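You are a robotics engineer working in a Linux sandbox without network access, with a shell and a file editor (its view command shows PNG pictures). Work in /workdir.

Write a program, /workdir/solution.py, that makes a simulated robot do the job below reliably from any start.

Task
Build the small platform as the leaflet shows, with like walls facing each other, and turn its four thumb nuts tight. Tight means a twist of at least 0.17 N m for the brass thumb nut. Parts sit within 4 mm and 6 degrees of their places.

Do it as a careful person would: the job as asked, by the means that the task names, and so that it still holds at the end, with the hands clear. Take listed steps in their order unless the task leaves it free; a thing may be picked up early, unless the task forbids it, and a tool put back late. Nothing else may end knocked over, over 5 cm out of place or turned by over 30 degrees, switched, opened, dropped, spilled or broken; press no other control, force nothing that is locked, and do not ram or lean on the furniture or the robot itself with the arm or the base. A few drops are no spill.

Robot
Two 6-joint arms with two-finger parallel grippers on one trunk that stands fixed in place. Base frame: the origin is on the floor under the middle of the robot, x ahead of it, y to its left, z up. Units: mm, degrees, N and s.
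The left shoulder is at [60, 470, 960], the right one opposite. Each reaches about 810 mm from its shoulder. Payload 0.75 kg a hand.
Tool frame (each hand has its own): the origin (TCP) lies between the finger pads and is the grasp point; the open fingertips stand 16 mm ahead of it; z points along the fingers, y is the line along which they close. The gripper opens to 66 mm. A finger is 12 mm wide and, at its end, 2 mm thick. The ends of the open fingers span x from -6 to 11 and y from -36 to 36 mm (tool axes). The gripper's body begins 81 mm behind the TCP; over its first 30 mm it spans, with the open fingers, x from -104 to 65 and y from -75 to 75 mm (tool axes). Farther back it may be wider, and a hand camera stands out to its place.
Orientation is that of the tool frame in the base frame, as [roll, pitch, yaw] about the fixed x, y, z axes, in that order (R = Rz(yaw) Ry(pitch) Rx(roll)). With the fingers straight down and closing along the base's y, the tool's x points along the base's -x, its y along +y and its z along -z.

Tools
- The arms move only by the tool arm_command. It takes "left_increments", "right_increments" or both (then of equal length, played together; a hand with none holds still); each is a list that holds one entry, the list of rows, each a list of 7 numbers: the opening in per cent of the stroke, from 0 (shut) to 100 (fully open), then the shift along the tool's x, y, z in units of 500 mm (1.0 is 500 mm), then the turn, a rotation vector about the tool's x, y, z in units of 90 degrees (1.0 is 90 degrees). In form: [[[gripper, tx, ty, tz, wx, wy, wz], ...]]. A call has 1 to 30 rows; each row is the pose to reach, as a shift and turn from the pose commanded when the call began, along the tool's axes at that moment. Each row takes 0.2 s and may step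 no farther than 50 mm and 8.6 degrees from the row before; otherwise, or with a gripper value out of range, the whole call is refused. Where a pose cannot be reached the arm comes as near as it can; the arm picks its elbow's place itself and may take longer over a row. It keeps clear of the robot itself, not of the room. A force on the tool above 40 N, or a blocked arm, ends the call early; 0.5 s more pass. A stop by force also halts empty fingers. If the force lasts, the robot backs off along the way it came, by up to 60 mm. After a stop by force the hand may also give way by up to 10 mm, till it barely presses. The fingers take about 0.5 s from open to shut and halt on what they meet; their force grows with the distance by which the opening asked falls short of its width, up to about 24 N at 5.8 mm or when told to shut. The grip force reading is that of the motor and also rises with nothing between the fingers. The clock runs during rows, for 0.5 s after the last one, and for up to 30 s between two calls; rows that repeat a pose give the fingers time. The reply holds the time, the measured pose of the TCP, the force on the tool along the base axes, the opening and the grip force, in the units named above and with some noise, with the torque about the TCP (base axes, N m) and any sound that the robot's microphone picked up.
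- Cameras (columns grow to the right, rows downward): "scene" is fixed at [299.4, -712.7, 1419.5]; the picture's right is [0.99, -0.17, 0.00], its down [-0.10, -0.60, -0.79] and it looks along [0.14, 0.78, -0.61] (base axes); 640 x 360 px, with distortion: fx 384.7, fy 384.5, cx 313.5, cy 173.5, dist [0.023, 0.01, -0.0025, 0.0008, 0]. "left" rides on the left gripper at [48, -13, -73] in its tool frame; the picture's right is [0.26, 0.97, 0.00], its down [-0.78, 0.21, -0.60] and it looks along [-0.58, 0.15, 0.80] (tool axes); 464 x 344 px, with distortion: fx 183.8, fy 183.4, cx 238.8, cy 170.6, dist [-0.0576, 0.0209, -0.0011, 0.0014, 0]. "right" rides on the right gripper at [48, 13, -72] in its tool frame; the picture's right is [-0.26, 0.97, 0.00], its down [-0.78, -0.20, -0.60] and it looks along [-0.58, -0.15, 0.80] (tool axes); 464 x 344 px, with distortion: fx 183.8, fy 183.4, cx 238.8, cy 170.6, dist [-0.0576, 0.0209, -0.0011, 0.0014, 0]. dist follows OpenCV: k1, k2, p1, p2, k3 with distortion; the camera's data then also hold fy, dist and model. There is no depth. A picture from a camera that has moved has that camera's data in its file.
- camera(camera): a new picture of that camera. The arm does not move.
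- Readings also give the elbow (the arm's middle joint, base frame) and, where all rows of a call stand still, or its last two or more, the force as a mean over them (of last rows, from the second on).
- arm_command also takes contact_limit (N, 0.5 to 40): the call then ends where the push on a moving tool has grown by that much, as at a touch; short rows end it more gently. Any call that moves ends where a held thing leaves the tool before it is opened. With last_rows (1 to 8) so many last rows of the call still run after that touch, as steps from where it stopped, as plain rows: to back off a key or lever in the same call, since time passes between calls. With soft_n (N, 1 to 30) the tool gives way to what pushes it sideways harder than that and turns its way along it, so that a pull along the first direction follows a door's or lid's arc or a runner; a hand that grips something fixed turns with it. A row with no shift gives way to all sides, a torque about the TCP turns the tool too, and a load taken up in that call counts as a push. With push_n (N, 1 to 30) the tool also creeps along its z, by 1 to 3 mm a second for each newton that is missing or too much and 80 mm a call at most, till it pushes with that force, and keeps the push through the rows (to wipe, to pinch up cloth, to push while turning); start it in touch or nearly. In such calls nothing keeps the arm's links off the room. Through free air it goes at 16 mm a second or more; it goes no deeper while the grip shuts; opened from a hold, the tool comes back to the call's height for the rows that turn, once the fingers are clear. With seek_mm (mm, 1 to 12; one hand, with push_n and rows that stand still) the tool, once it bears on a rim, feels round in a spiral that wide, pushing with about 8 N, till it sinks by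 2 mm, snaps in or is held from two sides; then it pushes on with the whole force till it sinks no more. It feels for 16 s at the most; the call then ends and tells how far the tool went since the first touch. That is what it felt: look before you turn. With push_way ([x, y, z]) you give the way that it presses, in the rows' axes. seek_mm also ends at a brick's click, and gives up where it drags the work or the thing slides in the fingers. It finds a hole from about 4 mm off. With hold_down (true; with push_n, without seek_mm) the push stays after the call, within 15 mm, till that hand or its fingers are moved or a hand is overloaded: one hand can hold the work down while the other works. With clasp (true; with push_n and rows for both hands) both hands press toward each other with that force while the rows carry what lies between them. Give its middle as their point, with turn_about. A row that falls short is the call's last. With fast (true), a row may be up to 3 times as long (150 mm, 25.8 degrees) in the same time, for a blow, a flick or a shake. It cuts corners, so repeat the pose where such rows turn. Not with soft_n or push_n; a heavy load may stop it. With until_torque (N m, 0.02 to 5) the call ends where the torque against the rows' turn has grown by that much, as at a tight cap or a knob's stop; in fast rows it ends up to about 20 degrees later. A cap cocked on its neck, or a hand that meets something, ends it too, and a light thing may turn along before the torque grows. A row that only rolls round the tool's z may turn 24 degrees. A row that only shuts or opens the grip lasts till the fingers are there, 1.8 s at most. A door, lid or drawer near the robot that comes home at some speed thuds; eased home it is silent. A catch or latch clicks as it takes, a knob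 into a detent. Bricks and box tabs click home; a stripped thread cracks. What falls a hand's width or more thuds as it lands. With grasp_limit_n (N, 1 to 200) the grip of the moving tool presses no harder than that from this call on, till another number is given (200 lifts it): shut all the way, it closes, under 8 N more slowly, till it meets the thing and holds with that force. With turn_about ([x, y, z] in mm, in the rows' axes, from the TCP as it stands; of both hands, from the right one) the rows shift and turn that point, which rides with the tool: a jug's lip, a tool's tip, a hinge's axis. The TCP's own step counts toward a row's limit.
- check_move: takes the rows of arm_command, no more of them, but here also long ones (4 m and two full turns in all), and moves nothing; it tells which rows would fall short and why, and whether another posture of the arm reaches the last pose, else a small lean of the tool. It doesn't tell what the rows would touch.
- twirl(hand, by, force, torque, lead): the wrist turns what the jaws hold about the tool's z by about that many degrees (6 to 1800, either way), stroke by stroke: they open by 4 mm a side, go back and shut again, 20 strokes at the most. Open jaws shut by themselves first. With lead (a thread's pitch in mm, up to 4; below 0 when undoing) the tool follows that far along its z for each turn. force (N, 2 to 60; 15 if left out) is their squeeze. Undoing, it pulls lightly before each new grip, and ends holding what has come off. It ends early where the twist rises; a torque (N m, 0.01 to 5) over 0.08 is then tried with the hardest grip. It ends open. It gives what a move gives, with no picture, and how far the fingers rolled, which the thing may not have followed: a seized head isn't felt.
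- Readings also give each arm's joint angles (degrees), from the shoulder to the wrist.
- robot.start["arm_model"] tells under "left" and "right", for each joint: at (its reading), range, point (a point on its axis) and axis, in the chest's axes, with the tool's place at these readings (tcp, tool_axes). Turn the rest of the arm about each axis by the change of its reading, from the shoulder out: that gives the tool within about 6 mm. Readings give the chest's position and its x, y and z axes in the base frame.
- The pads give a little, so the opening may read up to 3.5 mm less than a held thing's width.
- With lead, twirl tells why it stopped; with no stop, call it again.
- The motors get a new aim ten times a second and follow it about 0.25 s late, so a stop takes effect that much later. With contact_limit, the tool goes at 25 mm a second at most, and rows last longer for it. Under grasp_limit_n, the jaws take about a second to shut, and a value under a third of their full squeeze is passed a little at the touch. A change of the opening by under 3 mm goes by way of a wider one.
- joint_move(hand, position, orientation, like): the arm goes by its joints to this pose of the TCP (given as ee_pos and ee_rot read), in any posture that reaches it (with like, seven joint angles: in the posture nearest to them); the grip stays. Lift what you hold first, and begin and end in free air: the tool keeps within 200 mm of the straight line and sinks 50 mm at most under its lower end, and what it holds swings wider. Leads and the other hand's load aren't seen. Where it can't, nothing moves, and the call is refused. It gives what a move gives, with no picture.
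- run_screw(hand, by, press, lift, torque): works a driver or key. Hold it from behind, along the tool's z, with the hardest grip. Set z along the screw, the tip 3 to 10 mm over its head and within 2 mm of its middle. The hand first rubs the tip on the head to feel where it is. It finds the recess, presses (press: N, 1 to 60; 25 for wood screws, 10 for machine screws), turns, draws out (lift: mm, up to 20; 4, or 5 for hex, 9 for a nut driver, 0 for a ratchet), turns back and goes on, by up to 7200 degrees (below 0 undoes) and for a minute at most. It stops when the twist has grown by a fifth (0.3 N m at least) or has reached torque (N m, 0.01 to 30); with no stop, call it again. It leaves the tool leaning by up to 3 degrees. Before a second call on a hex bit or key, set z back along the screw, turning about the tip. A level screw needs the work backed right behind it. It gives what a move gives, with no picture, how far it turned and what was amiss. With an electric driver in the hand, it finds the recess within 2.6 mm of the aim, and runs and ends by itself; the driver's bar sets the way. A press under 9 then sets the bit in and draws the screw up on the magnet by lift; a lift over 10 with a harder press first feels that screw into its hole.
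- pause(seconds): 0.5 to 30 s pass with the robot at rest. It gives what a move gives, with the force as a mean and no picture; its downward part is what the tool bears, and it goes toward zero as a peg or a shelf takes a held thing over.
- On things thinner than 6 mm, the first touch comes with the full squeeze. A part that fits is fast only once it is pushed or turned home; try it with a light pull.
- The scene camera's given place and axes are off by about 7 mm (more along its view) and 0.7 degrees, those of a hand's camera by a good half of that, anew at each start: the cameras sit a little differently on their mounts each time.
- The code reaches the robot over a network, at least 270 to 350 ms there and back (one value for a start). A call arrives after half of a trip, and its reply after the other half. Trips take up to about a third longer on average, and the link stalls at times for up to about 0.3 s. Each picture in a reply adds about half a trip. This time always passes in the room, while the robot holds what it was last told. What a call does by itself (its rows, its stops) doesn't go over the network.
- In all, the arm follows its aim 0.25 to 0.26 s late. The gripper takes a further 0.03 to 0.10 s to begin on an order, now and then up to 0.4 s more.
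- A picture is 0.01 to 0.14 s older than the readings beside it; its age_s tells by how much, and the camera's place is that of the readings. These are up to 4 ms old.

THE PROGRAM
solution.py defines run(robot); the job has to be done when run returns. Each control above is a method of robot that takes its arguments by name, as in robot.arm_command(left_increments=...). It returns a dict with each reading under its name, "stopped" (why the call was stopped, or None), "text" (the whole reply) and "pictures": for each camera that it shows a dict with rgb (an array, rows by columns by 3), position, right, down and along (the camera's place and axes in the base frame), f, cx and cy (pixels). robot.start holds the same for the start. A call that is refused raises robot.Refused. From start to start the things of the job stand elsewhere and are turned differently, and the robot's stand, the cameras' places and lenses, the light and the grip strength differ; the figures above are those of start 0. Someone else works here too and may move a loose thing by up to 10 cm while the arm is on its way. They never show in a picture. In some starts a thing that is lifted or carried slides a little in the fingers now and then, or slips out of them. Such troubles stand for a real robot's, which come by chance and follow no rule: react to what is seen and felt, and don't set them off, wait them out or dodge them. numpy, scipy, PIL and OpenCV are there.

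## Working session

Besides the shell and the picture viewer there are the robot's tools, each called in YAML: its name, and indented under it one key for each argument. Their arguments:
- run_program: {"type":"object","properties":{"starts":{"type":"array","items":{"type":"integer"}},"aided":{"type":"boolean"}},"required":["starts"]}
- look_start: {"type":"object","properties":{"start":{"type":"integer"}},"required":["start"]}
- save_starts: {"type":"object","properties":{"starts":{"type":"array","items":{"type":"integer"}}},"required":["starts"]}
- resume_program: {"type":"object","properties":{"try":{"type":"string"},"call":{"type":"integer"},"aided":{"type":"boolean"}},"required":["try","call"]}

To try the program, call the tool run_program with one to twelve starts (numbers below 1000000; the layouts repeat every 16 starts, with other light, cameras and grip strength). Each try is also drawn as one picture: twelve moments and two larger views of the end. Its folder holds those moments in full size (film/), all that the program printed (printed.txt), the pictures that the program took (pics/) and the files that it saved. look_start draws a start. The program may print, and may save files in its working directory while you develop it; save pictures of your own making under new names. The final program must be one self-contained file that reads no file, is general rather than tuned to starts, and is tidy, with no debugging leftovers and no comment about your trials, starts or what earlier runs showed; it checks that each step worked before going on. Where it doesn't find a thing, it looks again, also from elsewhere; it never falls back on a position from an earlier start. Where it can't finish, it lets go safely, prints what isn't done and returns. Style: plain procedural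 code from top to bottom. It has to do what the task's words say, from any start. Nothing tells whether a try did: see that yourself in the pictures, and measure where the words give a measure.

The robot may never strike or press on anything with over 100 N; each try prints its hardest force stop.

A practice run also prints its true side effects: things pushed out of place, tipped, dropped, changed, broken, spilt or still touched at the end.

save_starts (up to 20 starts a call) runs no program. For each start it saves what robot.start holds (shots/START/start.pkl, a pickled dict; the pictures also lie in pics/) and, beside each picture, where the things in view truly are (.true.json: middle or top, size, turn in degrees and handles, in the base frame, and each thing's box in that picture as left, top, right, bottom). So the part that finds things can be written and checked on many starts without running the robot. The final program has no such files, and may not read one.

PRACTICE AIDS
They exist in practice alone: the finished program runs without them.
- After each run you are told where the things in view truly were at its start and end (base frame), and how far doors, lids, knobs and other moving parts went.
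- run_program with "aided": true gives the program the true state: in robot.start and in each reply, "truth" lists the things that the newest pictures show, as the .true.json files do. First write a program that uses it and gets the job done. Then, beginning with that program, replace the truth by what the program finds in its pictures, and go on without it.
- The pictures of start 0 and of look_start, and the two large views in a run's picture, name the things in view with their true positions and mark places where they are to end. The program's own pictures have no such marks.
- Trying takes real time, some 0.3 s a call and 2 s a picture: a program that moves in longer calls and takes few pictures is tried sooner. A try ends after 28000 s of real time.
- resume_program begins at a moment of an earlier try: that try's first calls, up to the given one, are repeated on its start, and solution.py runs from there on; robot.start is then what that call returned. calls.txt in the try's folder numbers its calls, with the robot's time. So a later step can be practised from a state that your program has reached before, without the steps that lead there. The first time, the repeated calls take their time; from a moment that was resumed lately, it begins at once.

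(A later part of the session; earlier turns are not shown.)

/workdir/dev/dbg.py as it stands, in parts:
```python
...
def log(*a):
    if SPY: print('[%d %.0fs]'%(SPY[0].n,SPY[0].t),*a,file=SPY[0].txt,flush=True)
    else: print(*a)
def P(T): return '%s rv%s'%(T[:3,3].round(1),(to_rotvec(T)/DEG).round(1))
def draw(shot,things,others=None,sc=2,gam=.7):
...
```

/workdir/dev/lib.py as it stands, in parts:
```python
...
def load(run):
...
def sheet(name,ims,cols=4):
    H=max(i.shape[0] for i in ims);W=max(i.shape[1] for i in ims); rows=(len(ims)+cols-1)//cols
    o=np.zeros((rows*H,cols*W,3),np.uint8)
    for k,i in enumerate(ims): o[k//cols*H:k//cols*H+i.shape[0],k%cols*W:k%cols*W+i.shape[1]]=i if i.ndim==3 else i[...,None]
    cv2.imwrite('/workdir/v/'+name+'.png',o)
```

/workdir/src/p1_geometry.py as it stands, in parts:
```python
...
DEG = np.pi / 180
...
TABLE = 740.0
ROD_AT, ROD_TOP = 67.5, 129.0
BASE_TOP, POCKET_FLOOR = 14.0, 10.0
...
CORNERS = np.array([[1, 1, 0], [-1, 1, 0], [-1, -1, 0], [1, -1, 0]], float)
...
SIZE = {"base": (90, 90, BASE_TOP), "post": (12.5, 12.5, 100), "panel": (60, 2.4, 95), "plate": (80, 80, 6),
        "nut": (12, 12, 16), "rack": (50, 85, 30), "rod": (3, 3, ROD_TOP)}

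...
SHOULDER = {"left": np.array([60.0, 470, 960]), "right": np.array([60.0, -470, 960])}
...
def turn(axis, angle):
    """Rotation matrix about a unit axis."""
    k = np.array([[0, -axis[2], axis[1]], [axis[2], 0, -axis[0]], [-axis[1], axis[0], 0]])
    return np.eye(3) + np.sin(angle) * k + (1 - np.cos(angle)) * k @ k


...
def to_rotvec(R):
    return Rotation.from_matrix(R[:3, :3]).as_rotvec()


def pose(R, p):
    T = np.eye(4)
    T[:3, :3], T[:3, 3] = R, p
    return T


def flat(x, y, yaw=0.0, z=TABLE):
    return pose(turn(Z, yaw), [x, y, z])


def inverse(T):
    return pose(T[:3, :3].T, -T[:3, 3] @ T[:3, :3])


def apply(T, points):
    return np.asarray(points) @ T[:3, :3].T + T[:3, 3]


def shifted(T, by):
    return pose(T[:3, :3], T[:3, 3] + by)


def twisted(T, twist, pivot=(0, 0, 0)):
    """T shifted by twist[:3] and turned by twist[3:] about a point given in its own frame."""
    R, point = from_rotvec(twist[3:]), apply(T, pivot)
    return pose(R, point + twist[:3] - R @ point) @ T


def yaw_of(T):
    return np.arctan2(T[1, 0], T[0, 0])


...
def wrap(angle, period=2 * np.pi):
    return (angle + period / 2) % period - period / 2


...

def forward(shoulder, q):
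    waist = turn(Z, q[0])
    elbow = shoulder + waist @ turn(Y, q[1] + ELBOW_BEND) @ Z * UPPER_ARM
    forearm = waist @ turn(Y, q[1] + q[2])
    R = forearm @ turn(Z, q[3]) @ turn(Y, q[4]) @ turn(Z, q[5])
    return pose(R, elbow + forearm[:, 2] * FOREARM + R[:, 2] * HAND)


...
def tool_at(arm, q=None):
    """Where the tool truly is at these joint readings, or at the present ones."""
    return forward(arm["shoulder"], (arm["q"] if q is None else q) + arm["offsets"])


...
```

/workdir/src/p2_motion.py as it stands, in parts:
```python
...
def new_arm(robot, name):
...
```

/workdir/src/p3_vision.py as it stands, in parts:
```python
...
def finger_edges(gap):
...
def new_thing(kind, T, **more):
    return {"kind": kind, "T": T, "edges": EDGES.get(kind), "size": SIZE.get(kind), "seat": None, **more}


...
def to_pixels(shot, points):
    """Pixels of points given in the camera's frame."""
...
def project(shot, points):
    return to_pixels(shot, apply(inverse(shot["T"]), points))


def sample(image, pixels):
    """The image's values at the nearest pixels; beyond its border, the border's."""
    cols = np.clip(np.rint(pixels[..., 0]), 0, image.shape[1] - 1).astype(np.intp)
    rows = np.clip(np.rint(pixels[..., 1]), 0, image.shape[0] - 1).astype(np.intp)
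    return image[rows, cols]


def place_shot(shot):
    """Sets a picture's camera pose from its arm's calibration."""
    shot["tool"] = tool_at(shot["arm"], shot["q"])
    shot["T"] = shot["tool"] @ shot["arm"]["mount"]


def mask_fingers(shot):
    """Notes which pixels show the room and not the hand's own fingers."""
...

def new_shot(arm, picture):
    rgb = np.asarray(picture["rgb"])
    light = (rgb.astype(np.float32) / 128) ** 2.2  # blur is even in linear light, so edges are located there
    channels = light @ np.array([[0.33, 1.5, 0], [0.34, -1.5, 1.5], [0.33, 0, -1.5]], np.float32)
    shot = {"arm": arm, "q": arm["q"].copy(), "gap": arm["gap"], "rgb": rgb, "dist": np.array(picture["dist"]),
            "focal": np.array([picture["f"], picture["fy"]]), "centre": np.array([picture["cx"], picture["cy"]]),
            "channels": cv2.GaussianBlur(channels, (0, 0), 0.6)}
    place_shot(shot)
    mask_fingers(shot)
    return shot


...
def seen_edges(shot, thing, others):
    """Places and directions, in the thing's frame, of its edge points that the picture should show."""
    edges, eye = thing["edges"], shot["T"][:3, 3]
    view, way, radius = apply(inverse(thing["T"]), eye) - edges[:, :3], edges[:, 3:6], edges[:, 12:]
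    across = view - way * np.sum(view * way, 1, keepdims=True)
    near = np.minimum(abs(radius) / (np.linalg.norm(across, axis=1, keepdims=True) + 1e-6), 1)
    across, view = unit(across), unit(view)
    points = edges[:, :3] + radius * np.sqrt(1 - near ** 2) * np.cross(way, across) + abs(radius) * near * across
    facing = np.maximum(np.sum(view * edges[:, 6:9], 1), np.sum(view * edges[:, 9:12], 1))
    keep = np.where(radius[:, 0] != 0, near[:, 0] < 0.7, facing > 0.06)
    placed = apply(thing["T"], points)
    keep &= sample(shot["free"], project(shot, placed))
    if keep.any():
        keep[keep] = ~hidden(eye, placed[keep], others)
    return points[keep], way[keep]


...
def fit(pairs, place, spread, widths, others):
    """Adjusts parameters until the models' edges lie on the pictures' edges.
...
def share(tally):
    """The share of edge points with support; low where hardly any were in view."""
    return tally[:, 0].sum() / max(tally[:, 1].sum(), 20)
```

View /workdir/v/a.png

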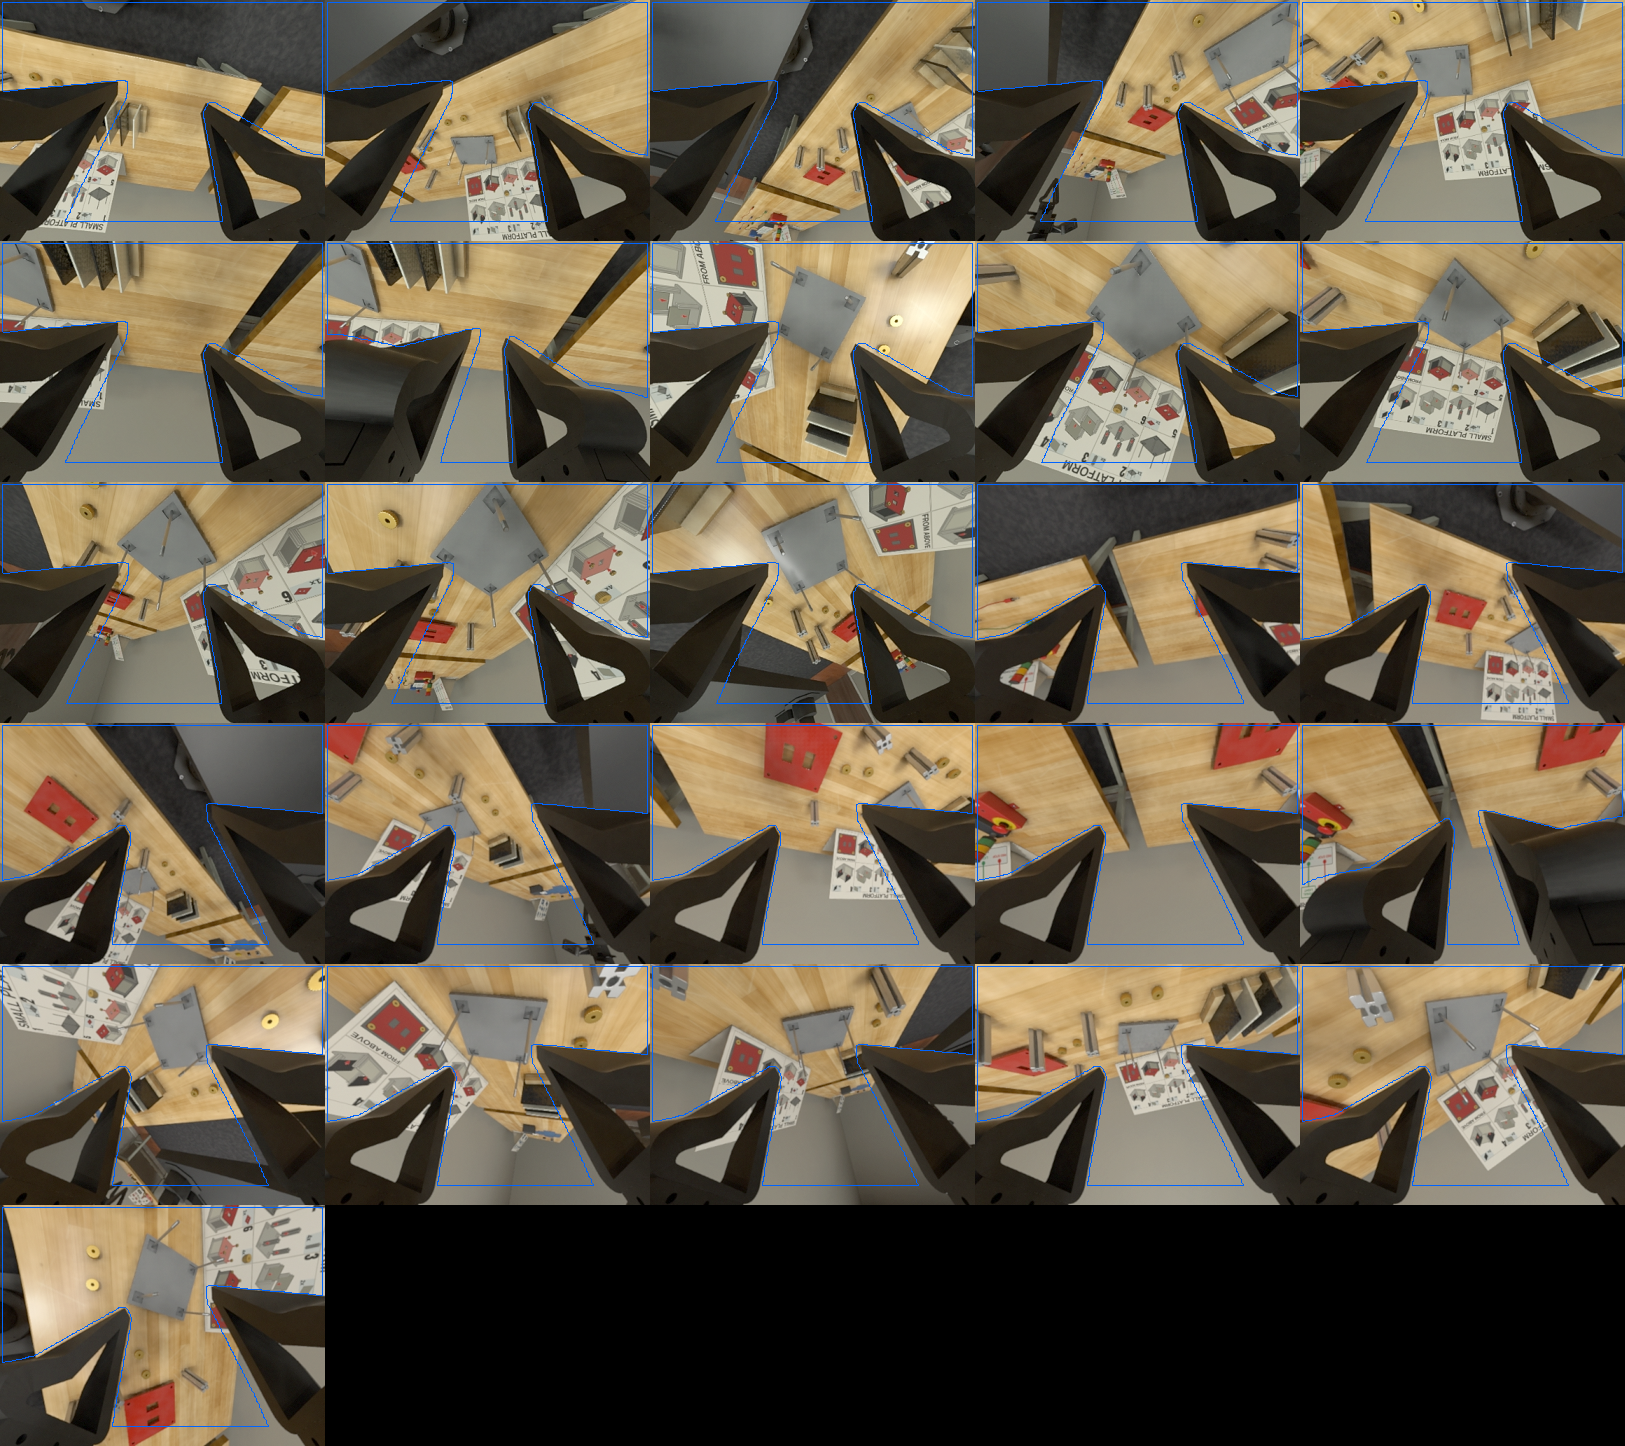

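```bash
cd /workdir && python3 - <<'EOF'
s=open('src/p3_vision.py').read()
s=s.replace('''    shot["tool"] = tool_at(shot["arm"], shot["q"])
    shot["T"] = shot["tool"] @ shot["arm"]["mount"]
''','''    shot["fingers"]["T"] = tool_at(shot["arm"], shot["q"])
    shot["T"] = shot["fingers"]["T"] @ shot["arm"]["mount"]
''')
s=s.replace('''def new_shot(arm, picture):
    rgb = np.asarray(picture["rgb"])
    light = (rgb.astype(np.float32) / 128) ** 2.2  # blur is even in linear light, so edges are located there
    channels = light @ np.array([[0.33, 1.5, 0], [0.34, -1.5, 1.5], [0.33, 0, -1.5]], np.float32)
    shot = {"arm": arm, "q": arm["q"].copy(), "gap": arm["gap"], "rgb": rgb, "dist": np.array(picture["dist"]),
            "focal": np.array([picture["f"], picture["fy"]]), "centre": np.array([picture["cx"], picture["cy"]]),
            "channels": cv2.GaussianBlur(channels, (0, 0), 0.6)}
''','''def ramp(value, low, high):
    return np.clip((value - low) / (high - low), 0, 1)


def colour_maps(rgb):
    """How much each pixel looks like each material, from -1 (the wooden table) to 1."""
    red, green, blue = np.log(cv2.GaussianBlur(rgb.astype(np.float32), (0, 0), 0.7) + 4).transpose(2, 0, 1)
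    warmth, yellow = red - blue, green - blue
    lit = ramp(green, 3.2, 3.6)
    plate = ramp(red - green, 0.6, 0.9)
    wood = ramp(warmth, 0.25, 0.5) * (1 - plate) * lit
    usual = np.median(yellow[wood > 0.9]) if np.sum(wood > 0.9) > 500 else 0.55
    maps = {"grey": (1 - wood - plate) * lit - wood, "red": 2 * plate - 1,
            "brass": 2 * ramp(yellow - usual, 0.15, 0.35) * (1 - plate) - 1,
            "dull": 2 * np.maximum(ramp(yellow / usual, 0.85, 0.55), 1 - lit) - 1}
    return {name: np.float16(values) for name, values in maps.items()}


def edge_maps(channels):
    """For eight directions, how clear an edge running that way lies at or next to each pixel."""
    dx, dy = (cv2.Sobel(channels, -1, *order) / 8 for order in ((1, 0), (0, 1)))
    xx, xy, yy = (np.sum(a * b, 2) / (channels[..., 0] + 0.08) ** 2 for a, b in ((dx, dx), (dx, dy), (dy, dy)))
    maps = []
    for angle in np.arange(8) * np.pi / 8:
        across = xx * np.sin(angle) ** 2 - xy * np.sin(2 * angle) + yy * np.cos(angle) ** 2
        clear = (across / (xx + yy + 1e-9)) ** 3 * across / (across + 0.12 ** 2)
        maps.append(cv2.GaussianBlur(np.uint8(255 * np.clip(clear, 0, 1)), (0, 0), 0.8))
    return np.stack(maps, -1)


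def new_shot(arm, picture):
    rgb = np.asarray(picture["rgb"])
    light = (rgb.astype(np.float32) / 128) ** 2.2  # blur is even in linear light, so edges are located there
    channels = light @ np.array([[0.33, 1.5, 0], [0.34, -1.5, 1.5], [0.33, 0, -1.5]], np.float32)
    channels = cv2.GaussianBlur(channels, (0, 0), 0.6)
    shot = {"arm": arm, "q": arm["q"].copy(), "gap": arm["gap"], "rgb": rgb, "dist": np.array(picture["dist"]),
            "focal": np.array([picture["f"], picture["fy"]]), "centre": np.array([picture["cx"], picture["cy"]]),
            "channels": channels, "edge maps": edge_maps(channels), "colours": colour_maps(rgb),
            "fingers": new_thing("fingers", None, edges=finger_edges(arm["gap"]))}
''')
s=s.replace('''    keep &= sample(shot["free"], project(shot, placed))
    if keep.any():''','''    if thing is not shot["fingers"]:
        keep &= sample(shot["free"], project(shot, placed))
    if keep.any():''')
s=s.replace('''def sample(image, pixels):
    """The image's values at the nearest pixels; beyond its border, the border's."""''','''def sample(image, pixels, *layers):
    """The image's values at the nearest pixels; beyond its border, the border's."""''').replace("return image[rows, cols]","return image[(rows, cols) + layers]")
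s=s.rstrip('\n')+'''


def search(shots, thing, yaws, shifts, others):
    """Gives a thing the one of these turns and shifts at which its edges match the pictures best."""
    start, results = thing["T"], []
    for yaw in yaws:
        thing["T"] = twisted(start, np.r_[0, 0, 0, 0, 0, yaw], Z * thing["size"][2] / 2)
        total, count = np.zeros(len(shifts)), np.full(len(shifts), 15.0)
        for shot in shots:
            points, ways = seen_edges(shot, thing, others)
            stride = 1 + len(points) // 120
            M = inverse(shot["T"]) @ thing["T"]
            seen = apply(M, points[::stride])
            along = to_pixels(shot, seen + 0.1 * ways[::stride] @ M[:3, :3].T) - to_pixels(shot, seen)
            directions = np.rint(np.arctan2(along[:, 1], along[:, 0]) * 8 / np.pi).astype(int) % 8
            pixels = to_pixels(shot, np.float32(seen + (shifts @ shot["T"][:3, :3])[:, None]))
            free = sample(shot["free"], pixels) | (thing is shot["fingers"])
            total += np.sum(sample(shot["edge maps"], pixels, directions) * free, 1) / 255
            count += free.sum(1)
        best = np.argmax(total / count)
        results.append((total[best] / count[best], shifted(thing["T"], shifts[best])))
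    score, thing["T"] = max(results, key=lambda result: result[0])
    return score


def lattice(reach, step):
    """Points step apart that fill a box with these half sides."""
    axes = [np.arange(-int(half / step), int(half / step) + 1) * step for half in reach]
    return np.stack(np.meshgrid(*axes, indexing="ij"), -1).reshape(-1, 3)


'''
open('src/p3_vision.py','w').write(s)
s=open('src/p1_geometry.py').read()
s=s.replace('''"rod": (3, 3, ROD_TOP)}''','''"rod": (3, 3, ROD_TOP), "fingers": (0, 0, 0)}''')
open('src/p1_geometry.py','w').write(s)
EOF
cat > src/p4_finding.py <<'EOF'
# ---------------------------------------------------------------- finding things

CELL = 4.0
GRID = np.stack(np.meshgrid(np.arange(150, 900, CELL), np.arange(-660, 660, CELL), TABLE, indexing="ij"), -1)[:, :, 0]


def seen_from_above(shots, colour, heights):
    """A map over the table of how much what stands at these heights has this colour."""
    total, weight = np.zeros(GRID.shape[:2], np.float32), np.full(GRID.shape[:2], 0.02, np.float32)
    for shot in shots:
        for height in heights:
            seen = np.float32(apply(inverse(shot["T"]), GRID + Z * height))
            pixels = to_pixels(shot, seen)
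            nearness = sample(shot["free"], pixels) * 400 ** 2 / np.sum(seen ** 2, 2)
            total += nearness * sample(shot["colours"][colour], pixels)
            weight += nearness
    return total / weight


def likely_places(plan, half_x, half_y, yaws, count):
    """Scores and poses at which a rectangle stands out best from its surroundings in a map."""
    rim = np.clip(min(half_x, half_y) / 2, 10, 24)
    span = int((np.hypot(half_x, half_y) + rim) / CELL)
    cells = lattice((span, span, 0), 1).reshape(2 * span + 1, -1, 3) * CELL
    scores = []
    for yaw in yaws:
        outside = np.max(abs(cells @ turn(Z, yaw))[..., :2] - [half_x, half_y], 2)
        inner, outer = outside < 0, (outside > 2) & (outside < rim)
        scores.append(cv2.filter2D(plan, -1, inner / inner.sum() - outer / outer.sum()))
    best, places = np.max(scores, 0), []
    for _ in range(count):
        cell = np.unravel_index(np.argmax(best), best.shape)
        places.append((best[cell], flat(*GRID[cell][:2], yaws[np.argmax([score[cell] for score in scores])])))
        best[np.linalg.norm(GRID - GRID[cell], axis=2) < min(half_x, half_y) + 12] = -2
    return places


# ---------------------------------------------------------------- calibration

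def calibrate_mount(arm, shots):
    """Finds the camera's place on the hand from where it sees the fingers."""
    shifts = []
    for shot in shots:
        tool = shot["fingers"]["T"]
        search([shot], shot["fingers"], [0], lattice((16, 16, 16), 2) @ tool[:3, :3].T, [])
        shifts.append((inverse(tool) @ shot["fingers"]["T"])[:3, 3])
    mount = shifted(arm["mount"], -np.median(shifts, 0))

    def place(twist):
        arm["mount"] = twisted(mount, twist, inverse(mount)[:3, 3])
        for each in shots:
            place_shot(each)

    tally = fit([(shot, shot["fingers"]) for shot in shots], place, np.repeat([5, DEG], 3), (4, 3, 2, 1.2, 0.8), [])
    for shot in shots:
        mask_fingers(shot)
    return share(tally)


def all_unknowns(arms, shots, things):
    """The place function and the spread for a fit of the arms' errors together with things on the table."""
    before = [(arm["offsets"], arm["shoulder"], arm["mount"]) for arm in arms]
    poses = [thing["T"] for thing in things]

    def place(x):
        for arm, (offsets, shoulder, mount), v in zip(arms, before, x[:15 * len(arms)].reshape(-1, 15)):
            arm.update(offsets=offsets + v[:6], shoulder=shoulder + v[6:9], mount=twisted(mount, v[9:]))
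        for thing, T, v in zip(things, poses, x[15 * len(arms):].reshape(-1, 3)):
            thing["T"] = twisted(T, np.r_[v[:2], 0, 0, 0, v[2]])
        for shot in shots:
            place_shot(shot)

    arm_spread = np.r_[np.array([1.5, 0.5, 0.5, 4, 4, 4]) * DEG, 6, 6, 3, 1, 1, 1, np.full(3, 0.5 * DEG)]
    return place, np.r_[np.tile(arm_spread, len(arms)), np.tile([30, 30, 10 * DEG], len(things))]


def base_sightings(shots):
    """The pictures that show a grey square of the base's size, each with the square's pose."""
    sightings = []
    for shot in shots:
        plan = seen_from_above([shot], "grey", [BASE_TOP - 3])
        (score, T), = likely_places(plan, 91, 91, np.arange(0, 90, 6) * DEG, 1)
        if score > 1.2:
            sightings.append((shot, T))
    return sightings


def middlemost(poses):
    return min(poses, key=lambda T: sum(np.linalg.norm(T[:3, 3] - other[:3, 3]) for other in poses))


def calibrate_roughly(arms, shots, base):
    """Sets the arms' errors so that all pictures show the grey square in one place."""
    sightings = base_sightings(shots)
    corners = CORNERS * 60 + Z * (BASE_TOP - 3)
    marks = []
    for shot, T in sightings:
        yaw = yaw_of(base["T"]) + wrap(yaw_of(T) - yaw_of(base["T"]), 90 * DEG)
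        marks.append((shot, project(shot, apply(flat(*T[:2, 3], yaw), corners))))
    place, spread = all_unknowns(arms, shots, [base])

    def misses(u):
        place(u * spread)
        return np.concatenate([u] + [(project(shot, apply(base["T"], corners)) - at).ravel() / 4 for shot, at in marks])

    place(spread * least_squares(misses, np.zeros(len(spread)), loss="soft_l1", max_nfev=15).x)


def calibrate_finely(arms, shots, things, others, widths):
    pairs = [(shot, thing) for shot in shots for thing in things if len(seen_edges(shot, thing, others)[0]) > 25]
    fingers = [(shot, shot["fingers"]) for shot in shots]
    return fit(pairs + fingers, *all_unknowns(arms, shots, things), widths, others)[:len(pairs)]


EOF
cat > dev/b2.py <<'EOF'
exec(open('/workdir/dev/lib.py').read())
def show(arms):
    for a in arms:
        n=new_arm(a['robot'],a['name']); print('   ',a['name'],a['offsets']/DEG,a['shoulder']-SHOULDER[a['name']],a['mount'][:3,3]-n['mount'][:3,3],to_rotvec(a['mount']@inverse(n['mount']))/DEG)
for st in sys.argv[1:]:
    t0=time.time(); arms,shots,truth=load('010_start'+st); t1=time.time()
    print('start',st,[round(calibrate_mount(a,[s for s in shots if s['arm'] is a and s['tag']!='view'][2:]),2) for a in arms]); t2=time.time()
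    sg=base_sightings([s for s in shots if s['tag']=='survey']); print([(s['arm']['name'][0],*T[:2,3].astype(int).tolist()) for s,T in sg])
    base=new_thing('base',middlemost([T for s,T in sg])); t3=time.time()
    for k in range(2): calibrate_roughly(arms,shots,base)
    show(arms); t4=time.time()
    tally=calibrate_finely(arms,shots,[base],[base],(4,3,2,1.2,.8,.6)); show(arms)
    print('   ',P(base['T']),[(t['centre'],t['yaw']%90) for t in truth if t['name']=='platform base'],(tally[:,0]/tally[:,1]).round(2),np.diff([t0,t1,t2,t3,t4,time.time()]))
    pickle.dump(([(a['offsets'],a['shoulder'],a['mount']) for a in arms],base['T']),open(f'/workdir/runs/010_start{st}/cal.pkl','wb'))
sheet('a',[draw(s,[base,s['fingers']],[base],sc=.85) for s in shots if s['tag']=='view'],4)
EOF
python3 dev/b2.py 1 0
```

```text
start 1 [np.float64(0.98), np.float64(0.95)]
[('l', 530, 16), ('l', 494, 52), ('r', 478, 16), ('r', 490, 8), ('r', 490, 16)]
    left [ 1.17  0.28  0.2  -5.38 -1.42 -1.24] [ 0.8  -1.42 -0.69] [ 7.26  2.04 -8.  ] [-0.18 -0.4   0.08]
    right [ 0.37  0.09  0.06 -2.33  0.35  3.29] [-1.11  2.37 -0.66] [ 5.31 -0.01 -3.8 ] [ 0.07  0.02 -0.25]
    left [ 1.51  0.03 -0.51 -6.19 -1.22 -1.14] [0.68 1.45 0.97] [ 7.52  1.83 -8.27] [-0.1  -0.11  0.15]
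    right [ 0.08  0.14 -0.31 -2.37  0.64  2.99] [-1.09 -0.31 -2.56] [ 5.15 -0.33 -4.06] [ 0.07 -0.02 -0.29]
    [501.  -10.5 740. ] rv[ 0.   0.  51.9] [([498.0, -3.0, 805.0], 52.0)] [0.78 0.84 0.84 0.87 0.84 0.82 0.85 0.82 0.85 0.9  0.88 0.81 0.83 0.85 0.81 0.87 0.82 0.86 0.82 0.81 0.82] [1.16 0.44 0.63 4.73 0.94]
start 0 [np.float64(0.96), np.float64(0.95)]
[('l', 638, 112), ('l', 666, 104), ('l', 642, 120), ('r', 618, 140), ('r', 634, 128)]
    left [ 1.04 -0.2  -0.03 -2.96  1.03  0.09] [0.67 1.67 0.48] [0.18 4.24 0.17] [-0.35  0.18 -0.11]
    right [-0.42  0.11  0.13  1.18 -0.39  3.19] [-0.15 -1.37 -0.21] [-0.73 -1.08  0.72] [ 0.05 -0.3   0.12]
    left [ 1.04 -0.2   0.36 -2.82  1.04  0.33] [1.12 2.01 0.82] [-0.16  4.4   0.41] [-0.39  0.03 -0.06]
    right [-0.11 -0.31  0.82  1.22 -0.78  3.01] [-0.49 -1.82  0.19] [-0.87 -1.17  0.64] [ 0.11 -0.23  0.1 ]
    [625.1 115.6 740. ] rv[ 0.  0. 72.] [([629.0, 114.0, 805.0], 72.0)] [0.78 0.82 0.83 0.8  0.73 0.72 0.82 0.83 0.81 0.75 0.84 0.86 0.77 0.68 0.73 0.8  0.83 0.81 0.78 0.82 0.81 0.79] [1.18 0.42 0.71 3.89 0.78]
```

```bash
cd /workdir && python3 dev/b2.py 2 3 4 5 7 6
```

```text
start 2 [np.float64(0.97), np.float64(0.96)]
[('l', 530, 72), ('l', 538, 40), ('l', 534, 48), ('r', 522, 32), ('r', 526, 32), ('r', 518, 28)]
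    left [ 0.62  0.04 -0.05 -2.61 -0.23  1.91] [0.67 1.69 0.18] [-0.05 -5.05  1.46] [-0.15 -0.39 -0.34]
    right [ 0.13  0.2   0.05 -0.17 -0.52  1.2 ] [-0.66 -1.57 -0.67] [ 0.32  2.29 -0.06] [ 0.17 -0.55 -0.15]
    left [ 0.77 -0.03 -0.35 -2.64  0.    1.96] [ 0.5   0.7  -1.15] [-0.45 -5.17  1.66] [-0.18 -0.4  -0.34]
    right [-0.1  -0.   -0.14 -0.09 -0.06  0.9 ] [-0.53 -0.57 -0.87] [0.09 1.92 0.02] [ 0.1  -0.37 -0.17]
    [526.6  28.7 740. ] rv[ 0.   0.  -2.7] [([525.0, 30.0, 805.0], 87.0)] [0.77 0.78 0.84 0.85 0.85 0.84 0.8  0.82 0.88 0.84 0.85 0.75 0.69 0.75 0.78 0.83 0.84 0.82 0.8  0.76 0.83] [0.98 0.4  0.59 3.41 0.72]
start 3 [np.float64(0.95), np.float64(0.96)]
[('l', 474, 12), ('l', 466, 8), ('l', 478, 0), ('r', 502, 24), ('r', 494, 24), ('r', 498, 4)]
    left [-0.64 -0.27  0.1   0.62  0.58  1.54] [-1.04  7.17  0.47] [-1.94  1.44  7.9 ] [ 0.22  0.31 -0.06]
    right [-0.75 -0.16 -0.17  3.76  1.97 -3.52] [ 1.54 -7.52  0.91] [2.84 4.17 0.45] [-0.48  0.01  0.31]
    left [-0.31  0.12  0.35  0.37  0.21  1.8 ] [-1.18  2.46  1.92] [-2.3   1.7   7.65] [ 0.13  0.18 -0.06]
    right [-1.21  0.07 -0.01  3.88  2.08 -3.81] [ 1.66 -2.75  0.2 ] [2.49 3.96 0.38] [-0.44 -0.26  0.35]
    [461.8  16.7 740. ] rv[ 0.   0.  -3.8] [([468.0, 16.0, 805.0], 86.0)] [0.17 0.59 0.63 0.75 0.77 0.75 0.78 0.78 0.79 0.85 0.76 0.75 0.74 0.76 0.77 0.79 0.85 0.81 0.82 0.82 0.84 0.82] [0.91 0.34 0.59 3.53 0.74]
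start 4 [np.float64(0.95), np.float64(0.95)]
[('l', 570, 16), ('l', 550, 20), ('l', 562, 12), ('r', 558, 48), ('r', 550, 36)]
    left [0.78 0.09 0.06 0.37 0.7  2.12] [ 0.93  1.58 -0.25] [ 0.33 -0.09 -4.64] [-0.74 -0.05  0.1 ]
    right [ 0.2  -0.24 -0.19 -0.78  0.76  2.72] [-1.2  -2.08  0.65] [-1.65 -1.02  6.32] [-0.11  0.35  0.46]
    left [-0.16  0.1  -0.04  0.65  0.95  2.14] [-0.12 -1.18 -0.45] [ 0.22 -0.16 -5.02] [-0.8   0.05  0.08]
    right [ 0.08  0.34 -0.65 -0.7   2.14  2.04] [ 0.15  1.   -1.37] [-2.02 -1.41  5.92] [0.06 0.23 0.45]
    [549.2  22.7 740. ] rv[ 0.   0.  24.1] [([553.0, 23.0, 805.0], 24.0)] [0.78 0.71 0.79 0.84 0.78 0.83 0.78 0.83 0.87 0.84 0.8  0.81 0.84 0.81 0.88 0.86 0.81 0.84 0.81 0.83] [0.98 0.38 0.6  3.61 0.73]
start 5 [np.float64(0.95), np.float64(0.95)]
[('l', 538, 116), ('l', 542, 100), ('r', 546, 92), ('r', 554, 96)]
    left [-1.03  0.09 -0.05  3.52 -1.45  0.98] [-1.18 -1.81 -0.02] [-6.47 -1.66  0.49] [ 0.07 -0.11 -0.17]
    right [-0.04  0.22 -0.11  0.7  -1.39  0.77] [ 0.58  1.18 -0.47] [-1.68 -3.75  3.06] [ 0.16 -0.48  0.4 ]
    left [-0.78  0.38 -0.16  3.42 -1.38  0.88] [-1.07 -1.31  0.74] [-7.   -1.69 -0.09] [ 0.02 -0.2  -0.15]
    right [-0.23  0.02 -0.64  1.25 -1.12  0.91] [ 0.44  0.57 -1.78] [-1.72 -4.01  2.84] [ 0.02 -0.29  0.33]
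    [558.9 118.7 740. ] rv[ 0.  0. 12.] [([554.0, 116.0, 805.0], 12.0)] [0.01 0.76 0.77 0.79 0.82 0.67 0.69 0.76 0.79 0.8  0.84 0.77 0.75 0.75 0.72 0.73 0.69 0.84 0.73 0.82 0.79 0.77 0.74] [0.93 0.37 0.62 3.47 0.8 ]
start 7 [np.float64(0.98), np.float64(0.98)]
[('l', 466, 128), ('r', 518, 172), ('r', 514, 168)]
    left [-0.13 -0.19 -0.1   1.26 -1.5  -5.73] [-0.95 -0.59  0.88] [-9.2   3.54  6.1 ] [-0.43  0.68 -0.12]
    right [-0.67 -0.21  0.05  0.19  1.01 -0.29] [1.09 1.23 0.38] [-4.96 -5.57  1.99] [-0.22 -0.13 -0.17]
    left [-0.83 -0.03 -0.32  1.27 -1.23 -6.05] [-1.45 -0.1  -2.7 ] [-9.69  3.57  5.66] [-0.34  0.5   0.  ]
    right [-0.58 -0.22  0.09  0.42  1.45  0.07] [ 1.81  0.9  -1.46] [-5.27 -5.7   1.86] [-0.27 -0.27 -0.22]
    [504.9 146.4 740. ] rv[0.  0.  7.8] [([504.0, 149.0, 805.0], 8.0)] [0.46 0.83 0.87 0.88 0.87 0.88 0.88 0.85 0.86 0.89 0.79 0.79 0.75 0.83 0.76 0.93 0.88 0.91 0.84 0.82 0.83] [1.07 0.51 0.77 4.05 0.74]
start 6 [np.float64(0.95), np.float64(0.98)]
[('l', 526, 48), ('l', 518, 48), ('l', 514, 64), ('r', 506, 84), ('r', 502, 84), ('r', 506, 84)]
    left [ 0.67 -0.45 -0.12 -0.99  2.11 -0.55] [0.59 1.01 1.  ] [-2.17  4.1   8.36] [-0.27  0.32  0.12]
    right [-0.39  0.04  0.1   0.    0.66 -0.46] [-0.13 -1.62 -0.04] [ 1.61 -3.2  -3.95] [-0.38 -0.11  0.02]
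    left [ 0.64  0.02 -0.06 -1.13  2.75 -0.18] [ 1.33  0.07 -1.61] [-2.34  4.43  8.14] [-0.44 -0.08  0.13]
    right [ 0.15  0.15 -0.18  0.11  0.95 -1.14] [-0.6  -0.88 -0.64] [ 1.14 -3.19 -3.78] [-0.28 -0.15  0.01]
    [489.6  74.6 740. ] rv[ 0.   0.  87.6] [([496.0, 74.0, 805.0], 87.0)] [0.75 0.75 0.77 0.81 0.8  0.81 0.85 0.8  0.82 0.85 0.82 0.77 0.8  0.85 0.84 0.91 0.89 0.9  0.85 0.86 0.86] [0.99 0.38 0.63 3.84 0.76]
```

View /workdir/v/a.png

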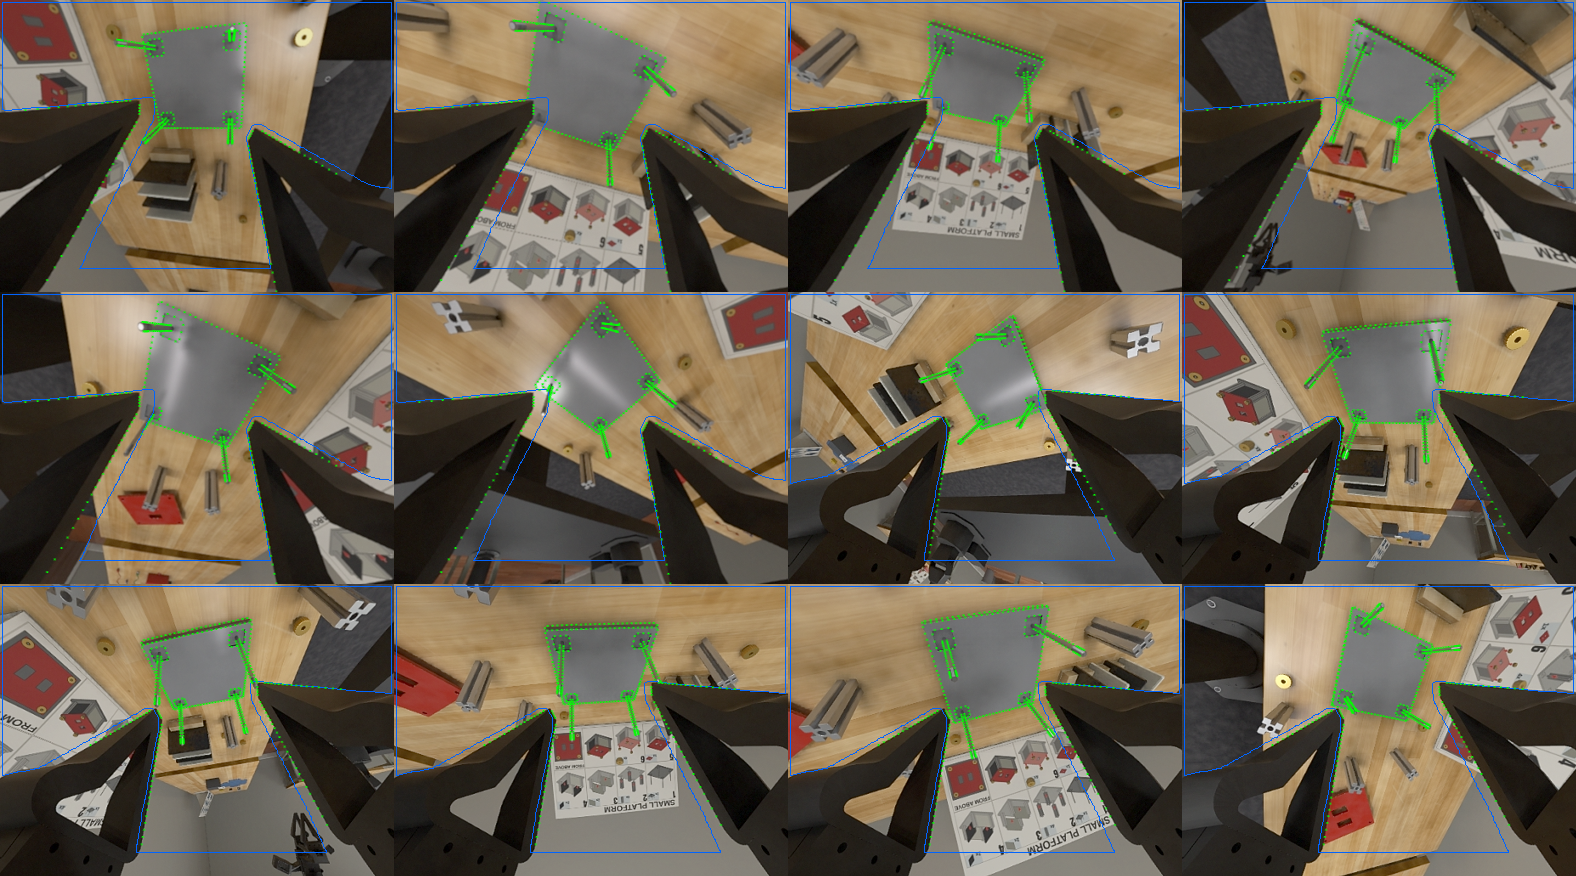

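```bash
cd /workdir && cat >> dev/lib.py <<'EOF'
def loadcal(st):
    arms,shots,truth=load('010_start%s'%st); cal,B=pickle.load(open(f'/workdir/runs/010_start{st}/cal.pkl','rb'))
    for a,(o,s,m) in zip(arms,cal): a.update(offsets=o,shoulder=s,mount=m)
    for s in shots: place_shot(s); mask_fingers(s)
    return arms,shots,truth,new_thing('base',B)
def show(arms):
    for a in arms:
        n=new_arm(a['robot'],a['name']); print('   ',a['name'],a['offsets']/DEG,a['shoulder']-SHOULDER[a['name']],a['mount'][:3,3]-n['mount'][:3,3],to_rotvec(a['mount']@inverse(n['mount']))/DEG)
EOF
cat > dev/b3.py <<'EOF'
exec(open('/workdir/dev/lib.py').read())
ims=[]
for st in sys.argv[1:]:
    arms,shots,truth,base=loadcal(st); t0=time.time()
    for c,h in[('dull',[0]),('dull',[25,50,75,98]),('brass',[12]),('red',[20])]:
        ims.append(np.uint8(127+127*seen_from_above(shots,c,h)))
    print(time.time()-t0)
sheet('a',ims,4)
EOF
python3 dev/b3.py 0 1 2 3 4 5 6 7
```

```text
0.8943758010864258
0.9209446907043457
0.8604788780212402
0.8859598636627197
0.9010474681854248
1.017603874206543
0.9565796852111816
1.0348289012908936
```

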